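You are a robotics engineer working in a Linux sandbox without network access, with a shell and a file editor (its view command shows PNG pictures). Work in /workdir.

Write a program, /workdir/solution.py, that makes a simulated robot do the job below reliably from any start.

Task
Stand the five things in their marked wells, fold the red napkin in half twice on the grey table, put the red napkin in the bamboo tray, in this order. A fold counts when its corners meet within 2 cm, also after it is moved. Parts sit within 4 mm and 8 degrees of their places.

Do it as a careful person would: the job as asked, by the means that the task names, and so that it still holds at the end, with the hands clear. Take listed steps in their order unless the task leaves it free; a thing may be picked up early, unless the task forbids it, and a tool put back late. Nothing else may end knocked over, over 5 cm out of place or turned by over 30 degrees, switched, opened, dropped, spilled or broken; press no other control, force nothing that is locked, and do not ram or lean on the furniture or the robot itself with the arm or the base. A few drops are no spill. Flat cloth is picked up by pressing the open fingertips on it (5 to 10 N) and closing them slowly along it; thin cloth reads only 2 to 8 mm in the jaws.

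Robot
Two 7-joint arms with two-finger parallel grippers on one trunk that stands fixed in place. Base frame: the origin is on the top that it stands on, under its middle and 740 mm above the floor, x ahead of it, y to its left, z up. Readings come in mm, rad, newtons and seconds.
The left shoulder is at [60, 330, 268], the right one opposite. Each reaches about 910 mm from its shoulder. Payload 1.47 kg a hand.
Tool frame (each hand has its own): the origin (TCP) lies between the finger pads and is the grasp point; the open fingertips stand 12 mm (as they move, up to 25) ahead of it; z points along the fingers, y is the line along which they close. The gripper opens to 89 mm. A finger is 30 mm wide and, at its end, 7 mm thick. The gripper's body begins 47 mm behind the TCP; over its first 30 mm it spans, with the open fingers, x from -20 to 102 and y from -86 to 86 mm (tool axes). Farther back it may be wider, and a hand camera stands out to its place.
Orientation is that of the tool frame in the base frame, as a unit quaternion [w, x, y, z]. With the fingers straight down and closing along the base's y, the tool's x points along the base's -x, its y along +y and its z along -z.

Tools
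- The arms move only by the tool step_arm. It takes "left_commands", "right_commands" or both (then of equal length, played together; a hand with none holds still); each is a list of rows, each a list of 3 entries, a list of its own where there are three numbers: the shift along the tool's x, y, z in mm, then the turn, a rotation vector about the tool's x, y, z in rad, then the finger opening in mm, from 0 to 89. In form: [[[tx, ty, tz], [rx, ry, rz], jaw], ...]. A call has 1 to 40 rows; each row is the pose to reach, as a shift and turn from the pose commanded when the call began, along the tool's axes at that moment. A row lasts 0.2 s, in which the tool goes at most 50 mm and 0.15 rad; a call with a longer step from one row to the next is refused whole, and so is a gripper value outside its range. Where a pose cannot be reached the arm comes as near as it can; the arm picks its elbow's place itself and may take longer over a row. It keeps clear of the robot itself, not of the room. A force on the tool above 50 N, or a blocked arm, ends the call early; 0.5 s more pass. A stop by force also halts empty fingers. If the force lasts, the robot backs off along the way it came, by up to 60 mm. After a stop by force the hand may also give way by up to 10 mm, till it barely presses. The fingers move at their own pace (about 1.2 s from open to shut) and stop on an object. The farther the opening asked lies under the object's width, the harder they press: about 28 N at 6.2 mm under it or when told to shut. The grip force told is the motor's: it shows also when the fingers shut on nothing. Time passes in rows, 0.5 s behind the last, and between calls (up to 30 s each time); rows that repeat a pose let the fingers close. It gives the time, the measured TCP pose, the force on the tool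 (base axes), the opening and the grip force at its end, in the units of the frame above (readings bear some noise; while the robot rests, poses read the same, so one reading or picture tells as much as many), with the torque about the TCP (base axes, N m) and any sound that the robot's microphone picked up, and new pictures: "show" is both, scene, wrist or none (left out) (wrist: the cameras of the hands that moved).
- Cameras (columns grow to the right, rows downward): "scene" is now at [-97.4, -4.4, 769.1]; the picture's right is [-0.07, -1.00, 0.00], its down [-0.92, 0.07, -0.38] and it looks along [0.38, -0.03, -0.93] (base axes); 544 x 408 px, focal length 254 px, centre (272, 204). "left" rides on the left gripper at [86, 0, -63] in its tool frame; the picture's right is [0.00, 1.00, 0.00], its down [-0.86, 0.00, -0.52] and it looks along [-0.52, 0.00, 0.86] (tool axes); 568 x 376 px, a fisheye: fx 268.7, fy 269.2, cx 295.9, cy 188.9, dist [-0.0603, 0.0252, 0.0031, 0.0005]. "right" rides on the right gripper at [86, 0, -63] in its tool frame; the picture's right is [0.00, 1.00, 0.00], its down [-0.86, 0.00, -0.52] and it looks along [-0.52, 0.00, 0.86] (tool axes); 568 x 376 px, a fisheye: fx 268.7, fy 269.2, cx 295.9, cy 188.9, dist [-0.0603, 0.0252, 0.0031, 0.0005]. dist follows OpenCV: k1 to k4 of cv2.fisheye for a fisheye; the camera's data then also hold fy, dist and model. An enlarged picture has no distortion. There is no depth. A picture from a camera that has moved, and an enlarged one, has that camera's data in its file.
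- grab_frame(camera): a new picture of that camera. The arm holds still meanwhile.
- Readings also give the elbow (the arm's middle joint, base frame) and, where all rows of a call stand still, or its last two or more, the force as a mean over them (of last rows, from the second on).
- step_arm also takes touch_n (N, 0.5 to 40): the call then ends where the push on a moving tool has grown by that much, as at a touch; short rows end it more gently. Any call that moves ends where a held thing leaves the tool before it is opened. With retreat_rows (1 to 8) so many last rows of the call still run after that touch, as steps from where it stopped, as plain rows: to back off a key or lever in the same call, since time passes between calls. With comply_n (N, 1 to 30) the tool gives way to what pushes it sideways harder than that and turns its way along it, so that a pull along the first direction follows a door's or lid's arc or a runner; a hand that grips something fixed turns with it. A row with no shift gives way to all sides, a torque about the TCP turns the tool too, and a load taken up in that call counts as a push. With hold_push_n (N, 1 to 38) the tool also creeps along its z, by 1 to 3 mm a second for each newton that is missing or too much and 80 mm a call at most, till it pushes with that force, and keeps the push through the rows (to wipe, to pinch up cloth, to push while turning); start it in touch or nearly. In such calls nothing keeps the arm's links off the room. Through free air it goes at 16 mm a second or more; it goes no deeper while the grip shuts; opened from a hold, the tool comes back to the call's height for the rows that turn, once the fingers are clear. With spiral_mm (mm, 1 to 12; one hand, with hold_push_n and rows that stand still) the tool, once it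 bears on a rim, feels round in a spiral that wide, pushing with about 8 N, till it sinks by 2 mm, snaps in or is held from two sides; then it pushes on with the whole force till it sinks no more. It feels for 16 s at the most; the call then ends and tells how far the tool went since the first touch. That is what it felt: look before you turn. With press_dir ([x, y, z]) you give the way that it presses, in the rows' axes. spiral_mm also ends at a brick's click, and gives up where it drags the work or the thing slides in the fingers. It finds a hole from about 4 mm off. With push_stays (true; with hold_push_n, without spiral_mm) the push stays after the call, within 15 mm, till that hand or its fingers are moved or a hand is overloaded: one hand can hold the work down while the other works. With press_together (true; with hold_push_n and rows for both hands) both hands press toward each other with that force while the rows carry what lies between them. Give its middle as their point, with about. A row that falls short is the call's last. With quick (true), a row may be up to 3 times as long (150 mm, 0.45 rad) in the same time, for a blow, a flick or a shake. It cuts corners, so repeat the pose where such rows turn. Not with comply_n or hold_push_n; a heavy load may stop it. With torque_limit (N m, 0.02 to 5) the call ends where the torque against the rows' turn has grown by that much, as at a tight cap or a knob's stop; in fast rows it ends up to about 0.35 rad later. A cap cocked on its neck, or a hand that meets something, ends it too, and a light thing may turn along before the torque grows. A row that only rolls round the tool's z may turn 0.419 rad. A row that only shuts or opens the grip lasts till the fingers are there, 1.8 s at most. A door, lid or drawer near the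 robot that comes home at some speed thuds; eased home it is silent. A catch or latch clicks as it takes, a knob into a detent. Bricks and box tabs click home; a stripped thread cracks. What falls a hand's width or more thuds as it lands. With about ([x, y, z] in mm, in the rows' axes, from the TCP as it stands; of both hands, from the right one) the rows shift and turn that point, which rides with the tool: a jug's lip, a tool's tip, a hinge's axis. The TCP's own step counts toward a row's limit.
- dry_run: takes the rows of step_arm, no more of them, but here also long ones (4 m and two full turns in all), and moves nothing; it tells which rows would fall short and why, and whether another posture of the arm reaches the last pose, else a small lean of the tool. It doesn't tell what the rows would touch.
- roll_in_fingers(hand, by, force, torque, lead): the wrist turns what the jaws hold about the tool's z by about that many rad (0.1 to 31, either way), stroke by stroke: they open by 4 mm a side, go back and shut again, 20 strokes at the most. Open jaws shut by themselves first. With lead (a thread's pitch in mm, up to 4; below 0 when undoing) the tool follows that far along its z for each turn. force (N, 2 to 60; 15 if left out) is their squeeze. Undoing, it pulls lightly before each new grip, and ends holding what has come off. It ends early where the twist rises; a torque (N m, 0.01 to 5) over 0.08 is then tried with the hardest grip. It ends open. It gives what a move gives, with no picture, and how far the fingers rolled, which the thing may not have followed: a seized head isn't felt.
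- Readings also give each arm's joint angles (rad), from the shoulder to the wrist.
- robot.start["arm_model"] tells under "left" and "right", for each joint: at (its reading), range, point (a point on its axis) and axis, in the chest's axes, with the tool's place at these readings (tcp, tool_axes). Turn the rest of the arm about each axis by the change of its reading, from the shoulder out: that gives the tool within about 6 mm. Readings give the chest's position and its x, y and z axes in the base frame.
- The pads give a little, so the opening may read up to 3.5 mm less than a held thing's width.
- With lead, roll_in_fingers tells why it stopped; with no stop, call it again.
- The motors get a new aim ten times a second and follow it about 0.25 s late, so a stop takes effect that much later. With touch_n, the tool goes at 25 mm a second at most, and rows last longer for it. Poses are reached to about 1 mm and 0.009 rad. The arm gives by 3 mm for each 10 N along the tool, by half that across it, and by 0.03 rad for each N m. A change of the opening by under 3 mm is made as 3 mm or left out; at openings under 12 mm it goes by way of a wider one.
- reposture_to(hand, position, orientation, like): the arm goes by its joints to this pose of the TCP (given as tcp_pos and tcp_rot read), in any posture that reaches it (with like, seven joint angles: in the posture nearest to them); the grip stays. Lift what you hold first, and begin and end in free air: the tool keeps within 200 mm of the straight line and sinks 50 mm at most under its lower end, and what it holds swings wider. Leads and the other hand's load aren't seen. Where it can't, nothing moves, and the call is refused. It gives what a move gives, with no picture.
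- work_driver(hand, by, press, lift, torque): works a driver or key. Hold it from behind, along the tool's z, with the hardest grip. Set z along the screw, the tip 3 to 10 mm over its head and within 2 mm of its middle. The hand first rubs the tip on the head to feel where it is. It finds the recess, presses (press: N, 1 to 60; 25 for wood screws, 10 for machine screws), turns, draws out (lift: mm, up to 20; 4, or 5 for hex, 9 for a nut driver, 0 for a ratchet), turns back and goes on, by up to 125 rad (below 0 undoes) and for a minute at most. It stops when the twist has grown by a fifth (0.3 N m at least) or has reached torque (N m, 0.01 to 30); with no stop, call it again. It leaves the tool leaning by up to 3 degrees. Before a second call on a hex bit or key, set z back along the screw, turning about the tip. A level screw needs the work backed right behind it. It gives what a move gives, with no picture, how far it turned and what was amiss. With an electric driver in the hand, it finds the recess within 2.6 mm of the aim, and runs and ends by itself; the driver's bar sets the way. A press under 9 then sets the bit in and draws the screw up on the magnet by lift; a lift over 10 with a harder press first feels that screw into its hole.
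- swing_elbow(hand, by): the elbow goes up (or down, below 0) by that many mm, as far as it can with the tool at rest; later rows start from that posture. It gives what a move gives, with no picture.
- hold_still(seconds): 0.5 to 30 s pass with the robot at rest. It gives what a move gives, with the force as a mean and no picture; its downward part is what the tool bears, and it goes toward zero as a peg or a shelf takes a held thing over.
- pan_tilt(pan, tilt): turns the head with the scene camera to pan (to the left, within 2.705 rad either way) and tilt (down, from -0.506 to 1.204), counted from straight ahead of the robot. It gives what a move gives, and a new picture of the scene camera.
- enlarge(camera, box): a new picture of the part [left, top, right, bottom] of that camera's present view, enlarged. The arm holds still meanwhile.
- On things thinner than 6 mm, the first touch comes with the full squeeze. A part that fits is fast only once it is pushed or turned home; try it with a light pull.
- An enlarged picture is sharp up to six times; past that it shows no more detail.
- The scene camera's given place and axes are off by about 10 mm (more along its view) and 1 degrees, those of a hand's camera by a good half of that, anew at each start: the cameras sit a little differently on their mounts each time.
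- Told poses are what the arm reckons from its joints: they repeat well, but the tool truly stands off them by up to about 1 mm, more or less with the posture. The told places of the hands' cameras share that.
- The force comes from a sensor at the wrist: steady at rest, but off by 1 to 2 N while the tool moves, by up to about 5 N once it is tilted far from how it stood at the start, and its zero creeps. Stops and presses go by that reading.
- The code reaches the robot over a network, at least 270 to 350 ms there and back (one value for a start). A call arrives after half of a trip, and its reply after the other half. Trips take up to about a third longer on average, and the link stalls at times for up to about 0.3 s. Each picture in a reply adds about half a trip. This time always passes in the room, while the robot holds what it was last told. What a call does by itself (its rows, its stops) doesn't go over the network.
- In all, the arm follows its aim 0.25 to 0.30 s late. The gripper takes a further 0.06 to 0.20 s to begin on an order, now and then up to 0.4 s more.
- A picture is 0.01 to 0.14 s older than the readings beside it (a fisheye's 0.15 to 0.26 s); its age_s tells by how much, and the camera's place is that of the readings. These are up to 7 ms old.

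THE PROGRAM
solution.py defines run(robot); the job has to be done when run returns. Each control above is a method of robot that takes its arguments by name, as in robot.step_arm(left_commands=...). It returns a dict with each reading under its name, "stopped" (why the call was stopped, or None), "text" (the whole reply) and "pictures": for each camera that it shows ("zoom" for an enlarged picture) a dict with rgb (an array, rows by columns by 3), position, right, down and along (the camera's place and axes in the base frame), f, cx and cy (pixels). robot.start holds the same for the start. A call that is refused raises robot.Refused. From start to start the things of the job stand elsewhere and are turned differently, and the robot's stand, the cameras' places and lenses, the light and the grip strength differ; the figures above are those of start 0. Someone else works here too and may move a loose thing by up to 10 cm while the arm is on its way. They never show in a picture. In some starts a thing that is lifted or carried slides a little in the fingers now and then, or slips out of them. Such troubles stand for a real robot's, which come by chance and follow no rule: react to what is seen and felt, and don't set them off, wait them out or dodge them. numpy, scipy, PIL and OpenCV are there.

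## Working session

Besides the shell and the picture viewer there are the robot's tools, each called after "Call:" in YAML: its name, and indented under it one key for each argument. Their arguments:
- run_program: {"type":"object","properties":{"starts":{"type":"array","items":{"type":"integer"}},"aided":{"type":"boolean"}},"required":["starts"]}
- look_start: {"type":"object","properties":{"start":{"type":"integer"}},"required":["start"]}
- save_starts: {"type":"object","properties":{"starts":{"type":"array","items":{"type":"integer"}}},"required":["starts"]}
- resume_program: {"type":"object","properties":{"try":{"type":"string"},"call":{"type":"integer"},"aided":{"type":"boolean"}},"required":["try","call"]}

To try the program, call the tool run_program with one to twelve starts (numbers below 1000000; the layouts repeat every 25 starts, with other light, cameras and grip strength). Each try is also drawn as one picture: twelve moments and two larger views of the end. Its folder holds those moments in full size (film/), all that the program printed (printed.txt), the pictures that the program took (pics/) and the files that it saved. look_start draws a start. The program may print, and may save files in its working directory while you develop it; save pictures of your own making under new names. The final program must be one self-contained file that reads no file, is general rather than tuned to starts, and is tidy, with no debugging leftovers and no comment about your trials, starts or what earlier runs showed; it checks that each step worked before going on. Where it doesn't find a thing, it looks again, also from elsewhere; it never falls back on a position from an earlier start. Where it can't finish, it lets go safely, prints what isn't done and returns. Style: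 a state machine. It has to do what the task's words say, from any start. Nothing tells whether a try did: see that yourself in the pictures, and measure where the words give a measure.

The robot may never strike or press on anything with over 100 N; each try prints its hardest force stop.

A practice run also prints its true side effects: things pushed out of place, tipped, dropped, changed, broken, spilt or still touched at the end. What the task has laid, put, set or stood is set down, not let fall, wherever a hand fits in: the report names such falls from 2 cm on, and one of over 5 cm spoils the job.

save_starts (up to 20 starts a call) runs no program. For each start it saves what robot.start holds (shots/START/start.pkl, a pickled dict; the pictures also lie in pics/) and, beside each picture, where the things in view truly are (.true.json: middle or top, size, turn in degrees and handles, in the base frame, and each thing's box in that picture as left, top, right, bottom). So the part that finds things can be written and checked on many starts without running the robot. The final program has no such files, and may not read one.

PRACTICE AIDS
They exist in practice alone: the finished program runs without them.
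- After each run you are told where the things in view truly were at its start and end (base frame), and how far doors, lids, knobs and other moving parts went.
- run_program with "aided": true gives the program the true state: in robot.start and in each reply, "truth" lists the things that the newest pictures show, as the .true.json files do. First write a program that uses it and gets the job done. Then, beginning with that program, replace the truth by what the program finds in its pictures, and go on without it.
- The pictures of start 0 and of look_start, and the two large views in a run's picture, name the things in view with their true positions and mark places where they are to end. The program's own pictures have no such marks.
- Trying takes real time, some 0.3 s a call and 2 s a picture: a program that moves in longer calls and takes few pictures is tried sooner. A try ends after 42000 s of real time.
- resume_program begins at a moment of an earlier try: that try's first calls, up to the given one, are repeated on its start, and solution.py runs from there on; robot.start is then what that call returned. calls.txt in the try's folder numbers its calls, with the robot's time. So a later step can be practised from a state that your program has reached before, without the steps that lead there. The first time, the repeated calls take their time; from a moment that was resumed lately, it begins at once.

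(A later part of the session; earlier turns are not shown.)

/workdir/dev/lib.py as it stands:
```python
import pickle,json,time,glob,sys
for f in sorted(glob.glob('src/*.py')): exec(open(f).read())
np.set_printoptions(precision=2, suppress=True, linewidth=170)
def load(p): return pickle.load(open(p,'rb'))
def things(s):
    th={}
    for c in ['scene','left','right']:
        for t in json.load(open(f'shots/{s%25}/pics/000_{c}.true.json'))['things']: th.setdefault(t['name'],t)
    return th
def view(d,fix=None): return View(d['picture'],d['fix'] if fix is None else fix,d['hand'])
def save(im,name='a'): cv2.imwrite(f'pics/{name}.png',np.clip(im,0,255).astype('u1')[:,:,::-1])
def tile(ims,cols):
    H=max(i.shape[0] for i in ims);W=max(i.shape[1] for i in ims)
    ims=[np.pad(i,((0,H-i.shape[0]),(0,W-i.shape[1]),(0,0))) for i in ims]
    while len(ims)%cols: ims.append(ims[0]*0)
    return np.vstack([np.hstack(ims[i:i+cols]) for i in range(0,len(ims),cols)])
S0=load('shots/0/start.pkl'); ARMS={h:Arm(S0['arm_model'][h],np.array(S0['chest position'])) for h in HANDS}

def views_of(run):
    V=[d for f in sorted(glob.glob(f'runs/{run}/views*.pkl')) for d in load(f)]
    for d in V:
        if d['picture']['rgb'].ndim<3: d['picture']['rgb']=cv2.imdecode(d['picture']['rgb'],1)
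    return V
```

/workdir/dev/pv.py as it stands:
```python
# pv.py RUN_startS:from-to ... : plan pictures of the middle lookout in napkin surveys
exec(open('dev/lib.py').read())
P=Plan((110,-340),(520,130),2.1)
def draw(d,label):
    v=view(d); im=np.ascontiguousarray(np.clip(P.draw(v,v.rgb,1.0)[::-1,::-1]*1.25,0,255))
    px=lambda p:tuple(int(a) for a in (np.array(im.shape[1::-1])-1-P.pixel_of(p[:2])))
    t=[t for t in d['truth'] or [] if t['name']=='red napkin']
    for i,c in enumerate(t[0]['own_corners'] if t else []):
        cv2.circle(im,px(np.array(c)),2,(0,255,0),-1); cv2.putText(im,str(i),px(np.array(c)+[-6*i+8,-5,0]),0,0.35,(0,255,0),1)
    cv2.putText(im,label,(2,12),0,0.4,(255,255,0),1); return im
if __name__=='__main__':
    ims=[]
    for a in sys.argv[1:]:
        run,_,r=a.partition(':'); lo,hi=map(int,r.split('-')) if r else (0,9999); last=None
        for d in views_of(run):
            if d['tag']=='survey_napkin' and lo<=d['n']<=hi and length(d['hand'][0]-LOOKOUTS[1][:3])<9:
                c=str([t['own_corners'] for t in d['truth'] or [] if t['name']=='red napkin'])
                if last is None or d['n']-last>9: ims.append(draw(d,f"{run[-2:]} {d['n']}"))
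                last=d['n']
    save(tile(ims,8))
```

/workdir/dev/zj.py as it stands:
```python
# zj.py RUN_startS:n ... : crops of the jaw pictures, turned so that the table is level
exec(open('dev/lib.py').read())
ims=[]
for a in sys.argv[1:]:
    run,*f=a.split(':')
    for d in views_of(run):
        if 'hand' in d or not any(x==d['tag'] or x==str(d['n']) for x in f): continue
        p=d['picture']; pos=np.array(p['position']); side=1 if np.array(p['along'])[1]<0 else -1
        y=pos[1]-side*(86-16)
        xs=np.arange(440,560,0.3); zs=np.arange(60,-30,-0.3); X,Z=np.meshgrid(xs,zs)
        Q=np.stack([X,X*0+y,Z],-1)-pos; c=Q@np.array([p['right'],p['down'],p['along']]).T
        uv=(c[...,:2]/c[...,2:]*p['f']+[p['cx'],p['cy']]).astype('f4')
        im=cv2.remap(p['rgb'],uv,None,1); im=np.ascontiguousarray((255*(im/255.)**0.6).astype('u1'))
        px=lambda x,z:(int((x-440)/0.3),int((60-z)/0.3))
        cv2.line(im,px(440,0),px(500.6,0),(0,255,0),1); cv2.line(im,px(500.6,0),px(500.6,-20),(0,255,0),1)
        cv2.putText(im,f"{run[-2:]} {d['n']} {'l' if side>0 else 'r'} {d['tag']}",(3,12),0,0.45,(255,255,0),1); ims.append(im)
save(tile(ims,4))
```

Call:
resume_program:
  try: "060_start37"
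  call: 302
  aided: true

```text
start 37: the program ran to its end; ended at 1947 s after 486 calls; force stops 0; side effects: none; picture: runs/061_start37/film.png
truly, at the start (base frame, mm): salt shaker middle [178.0, -387.0, 32.0], turned 91.0 degrees; pepper shaker middle [429.0, -420.0, 32.0], turned 105.0 degrees; oil cruet middle [419.0, -341.0, 38.0], turned 148.0 degrees; toothpick case middle [453.0, -173.0, 36.0], turned 109.0 degrees; water cup middle [236.0, -294.0, 36.0], turned -24.0 degrees; red napkin middle [295.0, -65.0, 15.0], its own corners [[273.0, -86.0, 1.0], [205.0, -13.0, 8.0], [288.0, 46.0, 1.0], [377.0, -157.0, 1.0]], 30% lying open; grey table top [154.0, -15.0, 0.0], turned -90.0 degrees; taste tray top [340.0, 270.0, 5.0], turned 90.0 degrees; hand grip middle [286.0, -560.0, 6.0], turned 90.0 degrees; cap nut middle [196.0, -555.0, 9.0], turned -90.0 degrees; seed catcher middle [285.0, -655.0, 10.0], turned 90.0 degrees; bamboo tray middle [300.0, 270.0, 10.0], turned 90.0 degrees
truly, at the end (base frame, mm): salt shaker middle [188.0, 169.0, 37.0], turned 140.0 degrees; pepper shaker middle [187.0, 216.0, 37.0], turned 151.0 degrees; oil cruet middle [188.0, 264.0, 43.0], turned -115.0 degrees; toothpick case middle [188.0, 308.0, 41.0], turned 118.0 degrees; water cup middle [188.0, 360.0, 41.0], turned -4.0 degrees; red napkin middle [315.0, -63.0, 1.0], its own corners [[474.0, -228.0, 8.0], [449.0, 71.0, 14.0], [147.0, 100.0, 1.0], [155.0, -219.0, 10.0]], 97% lying open; grey table top [154.0, -15.0, 0.0], turned -90.0 degrees; taste tray top [340.0, 270.0, 5.0], turned 90.0 degrees; red mailer left inner wall middle [344.0, 624.0, 2.0], turned to 0.0 degrees (shut 90.0, open 0.0); red mailer left wall top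 middle [344.0, 657.0, 2.0], turned to 0.0 degrees (shut 90.0, open 0.0); red mailer left outer wall middle [344.0, 691.0, 2.0], turned to -0.0 degrees (shut 90.0, open 0.0); red mailer left front ear middle [426.0, 702.0, 2.0], turned to -0.0 degrees (shut 90.0, open 0.0); sea salt tin middle [301.0, 525.0, 9.0], turned 176.0 degrees; red mailer left back ear middle [263.0, 702.0, 2.0], turned to 0.0 degrees (shut 90.0, open 0.0); red mailer middle [344.0, 810.0, 2.0], turned 90.0 degrees; red mailer front wall middle [427.0, 810.0, 2.0], turned to 0.0 degrees (shut 90.0, open 0.0)
truly, parts that move: red mailer left inner wall turns from 90 (shut) to 0 (open) degrees: 0 at the start, 0 to 0 on the way, 0 at the end; red mailer left wall top turns from 90 (shut) to 0 (open) degrees: 0 at the start, 0 to 0 on the way, 0 at the end; red mailer left outer wall turns from 90 (shut) to 0 (open) degrees: -0 at the start, -0 to -0 on the way, -0 at the end; red mailer left front ear turns from 90 (shut) to 0 (open) degrees: -0 at the start, -0 to -0 on the way, -0 at the end; red mailer left back ear turns from 90 (shut) to 0 (open) degrees: 0 at the start, 0 to 0 on the way, 0 at the end; red mailer front wall turns from 90 (shut) to 0 (open) degrees: 0 at the start, 0 to 0 on the way, 0 at the end
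```

```bash
cd /workdir; cut -c1-200 runs/061_start37/log.txt | head -70
```

```text
STATE survey_napkin 694.0 call 0
   TRUE [[527, 29, -14], [202, 47, 16], [171, 55, 1], [476, 72, 1]] 0.55 top 20.0 max 357.0
   square [[170, 54], [188, -104], [527, -95], [496, 92]] sides [327. 159. 340. 190.] stray 18.2 area 0.52 front 500.1
   TRUE [[527, 29, -14], [202, 47, 16], [171, 55, 1], [476, 72, 1]] 0.55 top 20.0 max 357.0
   square [[170, 54], [188, -104], [528, -95], [496, 93]] sides [328. 159. 340. 190.] stray 18.7 area 0.52 front 500.1
STATE spread 708.8 call 12
   pinch y {'left': ([221.0, -91.0], 1.7, 'corner', 1, 139), 'right': ([442.0, -82.0], 1.5, 'corner', 0, 140)}
   pinched [2.0, 1.7]
   feel True [([222.2, 99.6, 349.2], -0.9, [2.4, 0.1, 0.0]), ([422.6, 98.8, 348.4], -1.8, [-1.9, -0.3, -0.1])]
STATE survey_napkin 769.6 call 31
   TRUE [[479, -117, 3], [172, -144, 9], [177, -140, 7], [444, -88, 1]] 0.4 top 41.0 max 308.0
   square [[171, -139], [206, -269], [473, -229], [469, -63]] sides [307. 134. 270. 166.] stray 22.2 area 0.38 front 500.1
STATE spread 790.4 call 41
   pinch y {'left': ([412.0, -92.0], -1.4, 'corner', 3, 33), 'right': ([210.0, -157.0], -1.2, 'corner', 2, 37)}
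   pinched [2.3, 2.6]
   feel True [([262.7, 101.6, 348.5], -1.5, [0.9, -0.3, -0.2]), ([423.8, 98.7, 350.6], 0.4, [-0.4, 0.2, -0.2])]
STATE survey_napkin 841.0 call 56
   TRUE [[237, 34, 1], [458, 5, 1], [493, -264, 3], [205, -255, 1]] 0.75 top 40.0 max 393.0
   square [[213, 60], [188, -269], [504, -248], [462, -10]] sides [259. 330. 317. 242.] stray 26.2 area 0.72 front 500.1
STATE spread 862.2 call 67
   pinch y {'left': ([224.0, -5.0], -0.1, 'corner', 0, 41), 'right': ([208.0, -204.0], 0.0, 'corner', 3, 51)}
   pinched [2.3, 2.3]
   feel True [([251.5, 101.0, 350.0], -0.3, [2.3, -0.4, 0.0]), ([419.9, 99.1, 348.9], -1.3, [-1.6, -0.3, -0.1])]
STATE survey_napkin 909.0 call 83
   TRUE [[173, -263, 1], [218, 31, 1], [504, 42, 1], [452, -220, 10]] 0.86 top 27.0 max 450.0
   square [[176, -265], [470, -267], [500, 45], [209, 54]] sides [321. 294. 313. 291.] stray 15.2 area 0.84 front 500.1
STATE spread 928.3 call 93
   pinch y {'left': ([216.0, -21.0], -0.2, 'corner', 1, 52), 'right': ([195.0, -230.0], -0.0, 'corner', 0, 39)}
   pinched [2.3, 2.0]
   feel True [([234.0, 99.8, 349.1], -1.1, [2.7, -0.4, -0.4]), ([418.5, 99.8, 349.6], -0.6, [-2.5, -0.1, -0.2])]
STATE survey_napkin 975.7 call 109
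   TRUE [[471, -266, 1], [181, -233, 1], [145, 56, 12], [381, -10, 9]] 0.85 top 25.0 max 458.0
   square [[147, 59], [149, -263], [487, -269], [388, 52]] sides [241. 322. 338. 336.] stray 22.7 area 0.83 front 500.1
STATE spread 994.9 call 119
   pinch y {'left': ([163.0, -13.0], 0.0, 'corner', 2, 71), 'right': ([171.0, -229.0], 0.6, 'corner', 1, 11)}
   pinched [2.3, 1.7]
   feel True [([213.1, 99.3, 349.9], -0.1, [0.6, -0.4, -0.2]), ([421.2, 96.0, 349.4], -0.8, [-0.6, 0.4, 0.0])]
Trouble: a hand does not hold the napkin
STATE recover 1032.0 call 131
STATE lay_down 1032.0 call 131
   feel False [([307.4, 20.0, 41.7], 0.2, [0.4, -0.4, 0.5])]
STATE survey_napkin 1054.2 call 138
   TRUE [[197, -128, 1], [309, -92, 5], [274, -18, 10], [333, -54, 4]] 0.27 top 41.0 max 155.0
   square [[230, -173], [254, -205], [399, -51], [239, 107]] sides [280.  40. 212. 225.] stray inf area 0.25 front 500.1
STATE spread 1080.5 call 149
   pinch y {'left': ([246.0, 51.0], 2.4, 'corner', 2, 74), 'right': ([224.0, -138.0], -0.5, 'corner', 0, 29)}
   pinched [1.7, 2.3]
   feel False [([183.3, 98.0, 349.3], -0.7, [1.0, -0.6, -0.2]), ([423.3, 98.3, 349.4], -0.8, [-0.4, -0.2, 0.1])]
STATE survey_napkin 1130.8 call 165
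   TRUE [[450, -268, 5], [302, -27, 22], [222, -196, 32], [268, -162, 10]] 0.41 top 39.0 max 283.0
   square [[82, -216], [470, -258], [515, -274], [308, -5]] sides [309. 390.  48. 339.] stray inf area 0.39 front 500.1
STATE spread 1148.6 call 175
   pinch y {'right': ([437.0, -206.0], 7.0, 'corner', 0, 63)}
   pinched [2.0]
   feel False [([313.8, -342.7, 418.7], -1.1, [0.0, -0.2, -0.7])]
STATE survey_napkin 1192.3 call 188
   TRUE [[367, 41, 18], [309, -44, 1], [279, -267, 1], [345, -128, 12]] 0.31 top 50.0 max 321.0
   square [[222, -215], [278, -269], [395, -66], [334, 127]] sides [360.  77. 234. 202.] stray 29.7 area 0.28 front 500.1
STATE spread 1206.3 call 197
   pinch y {'right': ([293.0, -231.0], 5.6, 'corner', 2, 38)}
   pinched [2.0]
   feel False [([313.0, -342.3, 418.2], -1.6, [-0.1, -0.1, -0.3])]
STATE survey_napkin 1247.8 call 211
   TRUE [[376, -256, 3], [244, -79, 1], [273, 63, 11], [315, -134, 14]] 0.34 top 38.0 max 335.0
   square [[233, 84], [291, -223], [403, -262], [333, 124]] sides [108. 311. 119. 392.] stray 34.1 area 0.32 front 500.1
STATE spread 1265.9 call 221
   pinch y {'left': ([323.0, 73.0], -2.4, 'corner', 2, 51), 'right': ([371.0, -113.0], 6.5, 'corner', 3, 60)}
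   pinched [2.6, 9.2]
   feel False [([203.6, -263.7, 348.0], -1.1, [0.4, -0.5, -0.4]), ([425.2, -271.3, 349.4], -1.1, [-0.2, 0.2, -0.4])]
STATE survey_napkin 1324.8 call 240
```

```bash
cd /workdir && python3 dev/zj.py 061_start37:before:scooped
```

```text
Traceback (most recent call last):
  File "/workdir/dev/zj.py", line 17, in <module>
    save(tile(ims,4))
         ~~~~^^^^^^^
  File "<string>", line 13, in tile
ValueError: max() iterable argument is empty
```

View /workdir/pics/a.png

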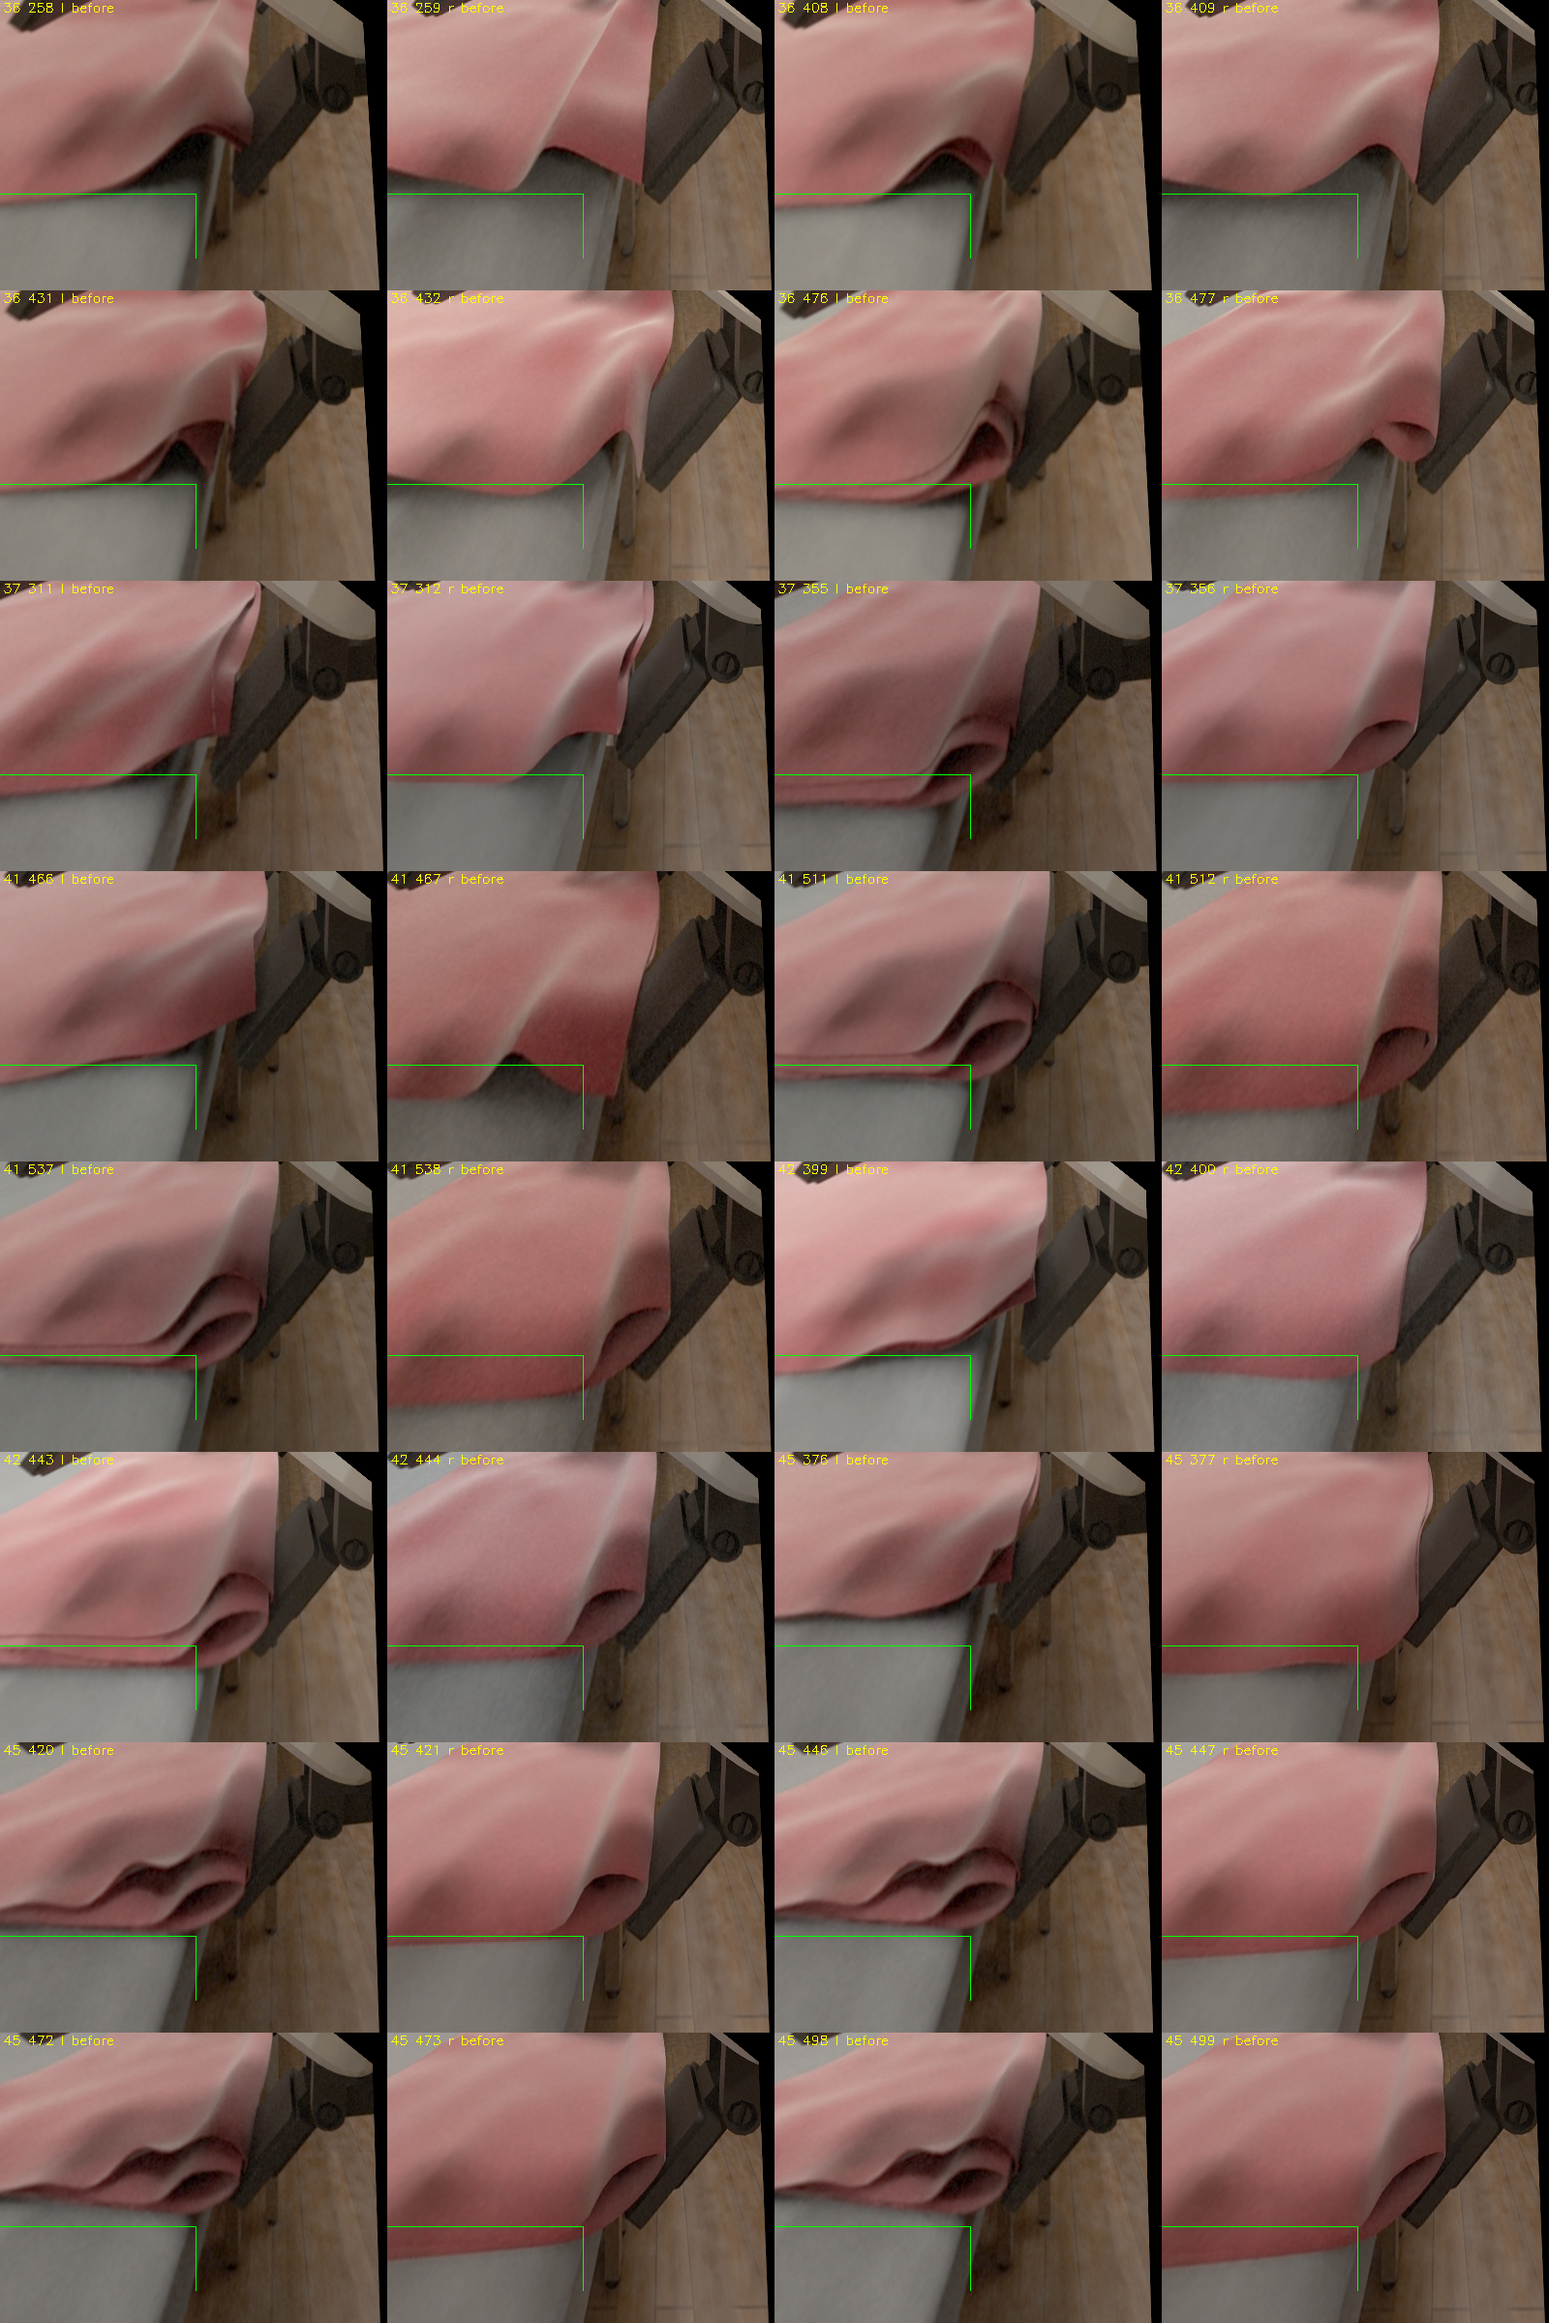

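```bash
cd /workdir && grep -o "^[0-9]* .*real [0-9]*" runs/061_start37/calls.log | awk '{print $1,$NF}' | awk 'NR%40==1' ; ls -la --time-style=full-iso runs/061_start37 | head -20; ls -la --time-style=full-iso solution.py; grep -n "STATE spread\|Trouble\|square\|pinch" runs/061_start37/log.txt | tail -50 | cut -c1-190
```

```text
1 3
41 440
81 1112
121 1667
161 2475
201 3184
241 4130
281 4608
321 5245
361 5696
401 6349
441 6837
481 7464
total 22724
drwxr-xr-x   4 agent agent     4096 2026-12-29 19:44:23.270133452 +0000 .
drwxr-xr-x 142 agent agent     4096 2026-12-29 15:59:07.869563395 +0000 ..
-rw-r--r--   1 agent agent    64779 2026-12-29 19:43:01.134129988 +0000 calls.log
-rw-r--r--   1 agent agent    17515 1970-01-01 00:00:00.000000000 +0000 calls.txt
drwxr-xr-x   2 agent agent     4096 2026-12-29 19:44:23.222133450 +0000 film
-rw-r--r--   1 agent agent  1486647 1970-01-01 00:00:00.000000000 +0000 film.png
-rw-r--r--   1 agent agent     9984 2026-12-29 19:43:01.266129993 +0000 log.txt
drwxr-xr-x   2 agent agent     4096 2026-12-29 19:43:01.127245633 +0000 pics
-rw-r--r--   1 agent agent        0 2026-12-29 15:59:08.444393436 +0000 printed.txt
-rw-r--r--   1 agent agent   104814 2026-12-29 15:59:07.877133810 +0000 solution.py
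-rw-r--r--   1 agent agent 19848472 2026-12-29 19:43:01.274129993 +0000 views.pkl
-rw-r--r--   1 agent agent  1703975 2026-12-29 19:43:01.279350001 +0000 views1.pkl
-rw-r--r-- 1 agent agent 104814 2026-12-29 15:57:36.050506171 +0000 solution.py
51:   square [[82, -216], [470, -258], [515, -274], [308, -5]] sides [309. 390.  48. 339.] stray inf area 0.39 front 500.1
52:STATE spread 1148.6 call 175
53:   pinch y {'right': ([437.0, -206.0], 7.0, 'corner', 0, 63)}
54:   pinched [2.0]
58:   square [[222, -215], [278, -269], [395, -66], [334, 127]] sides [360.  77. 234. 202.] stray 29.7 area 0.28 front 500.1
59:STATE spread 1206.3 call 197
60:   pinch y {'right': ([293.0, -231.0], 5.6, 'corner', 2, 38)}
61:   pinched [2.0]
65:   square [[233, 84], [291, -223], [403, -262], [333, 124]] sides [108. 311. 119. 392.] stray 34.1 area 0.32 front 500.1
66:STATE spread 1265.9 call 221
67:   pinch y {'left': ([323.0, 73.0], -2.4, 'corner', 2, 51), 'right': ([371.0, -113.0], 6.5, 'corner', 3, 60)}
68:   pinched [2.6, 9.2]
72:   square [[192, 78], [165, -2], [505, -93], [522, 82]] sides [330.  84. 351. 176.] stray 62.8 area 0.37 front 500.1
73:STATE spread 1341.8 call 251
74:   pinch y {'left': ([200.0, 26.0], 1.2, 'corner', 2, 25), 'right': ([363.0, -71.0], -4.6, 'corner', 3, 17)}
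75:   pinched [1.7, 2.3]
79:   square [[130, -239], [455, -247], [515, -87], [246, 78]] sides [338. 326. 171. 316.] stray 25.3 area 0.71 front 500.1
80:STATE spread 1407.9 call 276
81:   pinch y {'left': ([288.0, 29.0], 1.3, 'corner', 1, 43), 'right': ([438.0, -48.0], 6.9, 'corner', 0, 59)}
82:   pinched [2.3, 2.6]
86:   square [[210, 82], [267, -235], [489, -175], [462, 94]] sides [252. 323. 231. 270.] stray 18.5 area 0.64 front 500.1
87:STATE spread 1474.9 call 301
88:   pinch edge {'left': ([227.0, 45.0], -0.1, 'corner', 1, 39), 'right': ([274.0, -197.0], 0.1, 'corner', 2, 34)}
89:   pinched [2.0, 2.3]
93:   square [[167, 44], [164, -231], [487, -222], [484, 51]] sides [317. 274. 323. 273.] stray 12.3 area 0.79 front 500.1
94:STATE spread 1544.3 call 328
95:   pinch edge {'left': ([448.0, 37.0], -1.6, 'corner', 0, 46), 'right': ([196.0, 32.0], -1.7, 'corner', 1, 14)}
96:   pinched [2.0, 2.3]
100:   square [[145, 79], [161, -226], [427, -244], [425, 86]] sides [280. 305. 267. 330.] stray 22.9 area 0.78 front 500.1
101:STATE spread 1614.1 call 354
102:   pinch y {'left': ([412.0, -23.0], 0.0, 'corner', 3, 103), 'right': ([412.0, -204.0], 6.1, 'corner', 2, 36)}
103:   pinched [2.3, 2.0]
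107:   square [[201, -231], [463, -234], [477, 85], [245, 84]] sides [318. 263. 319. 232.] stray 29.8 area 0.7 front 500.1
108:STATE spread 1678.3 call 379
109:   pinch y {'left': ([461.0, 52.0], -3.0, 'corner', 2, 43), 'right': ([453.0, -183.0], 6.4, 'corner', 1, 26)}
110:   pinched [2.3, 2.3]
114:   square [[177, -229], [435, -226], [483, 80], [162, 92]] sides [322. 258. 310. 322.] stray 16.2 area 0.82 front 500.1
115:STATE spread 1739.4 call 404
116:   pinch edge {'left': ([176.0, 60.0], -0.1, 'corner', 2, 47), 'right': ([190.0, -191.0], -0.0, 'corner', 3, 30)}
117:   pinched [2.3, 2.3]
121:   square [[160, 105], [168, -220], [487, -224], [482, 98]] sides [323. 325. 318. 322.] stray 22.1 area 0.94 front 500.1
122:STATE spread 1808.5 call 431
123:   pinch edge {'left': ([170.0, 71.0], 0.1, 'corner', 2, 45), 'right': ([178.0, -181.0], -0.1, 'corner', 3, 31)}
124:   pinched [2.3, 2.3]
128:   square [[159, -233], [479, -246], [489, 77], [165, 92]] sides [325. 321. 323. 324.] stray 22.7 area 0.94 front 500.1
129:STATE spread 1878.3 call 458
130:   pinch edge {'left': ([175.0, 60.0], 0.1, 'corner', 2, 45), 'right': ([172.0, -194.0], -0.0, 'corner', 3, 32)}
131:   pinched [2.0, 2.3]
135:   square [[159, -229], [481, -231], [480, 91], [157, 97]] sides [325. 322. 322. 322.] stray 21.7 area 0.94 front 500.1
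136:STATE spread 1946.7 call 485
```

```bash
cd /workdir && N=20 COLS=5 CELL=1.6 python3 dev/pv3.py 061
```

```text
(no output)
```

View /workdir/pics/a.png

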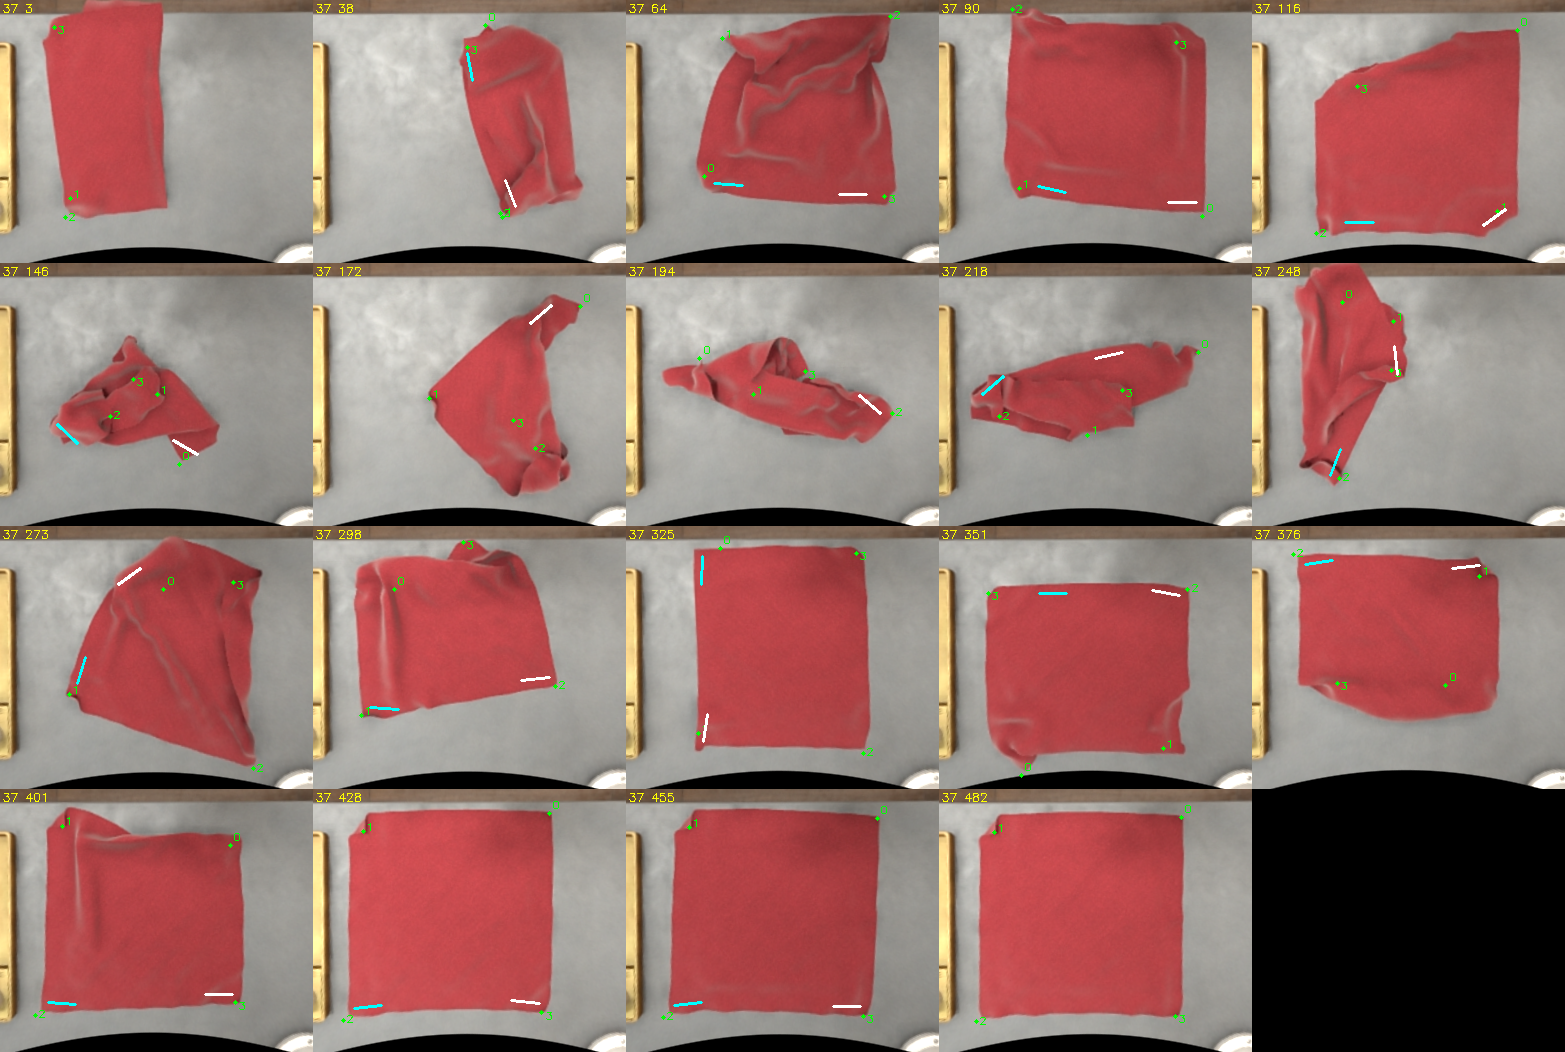

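```bash
cd /workdir && N=8 CELL=2.5 python3 dev/pv3.py 060 36 37 38 39 40 41 42 43 44 45
```

```text
(no output)
```

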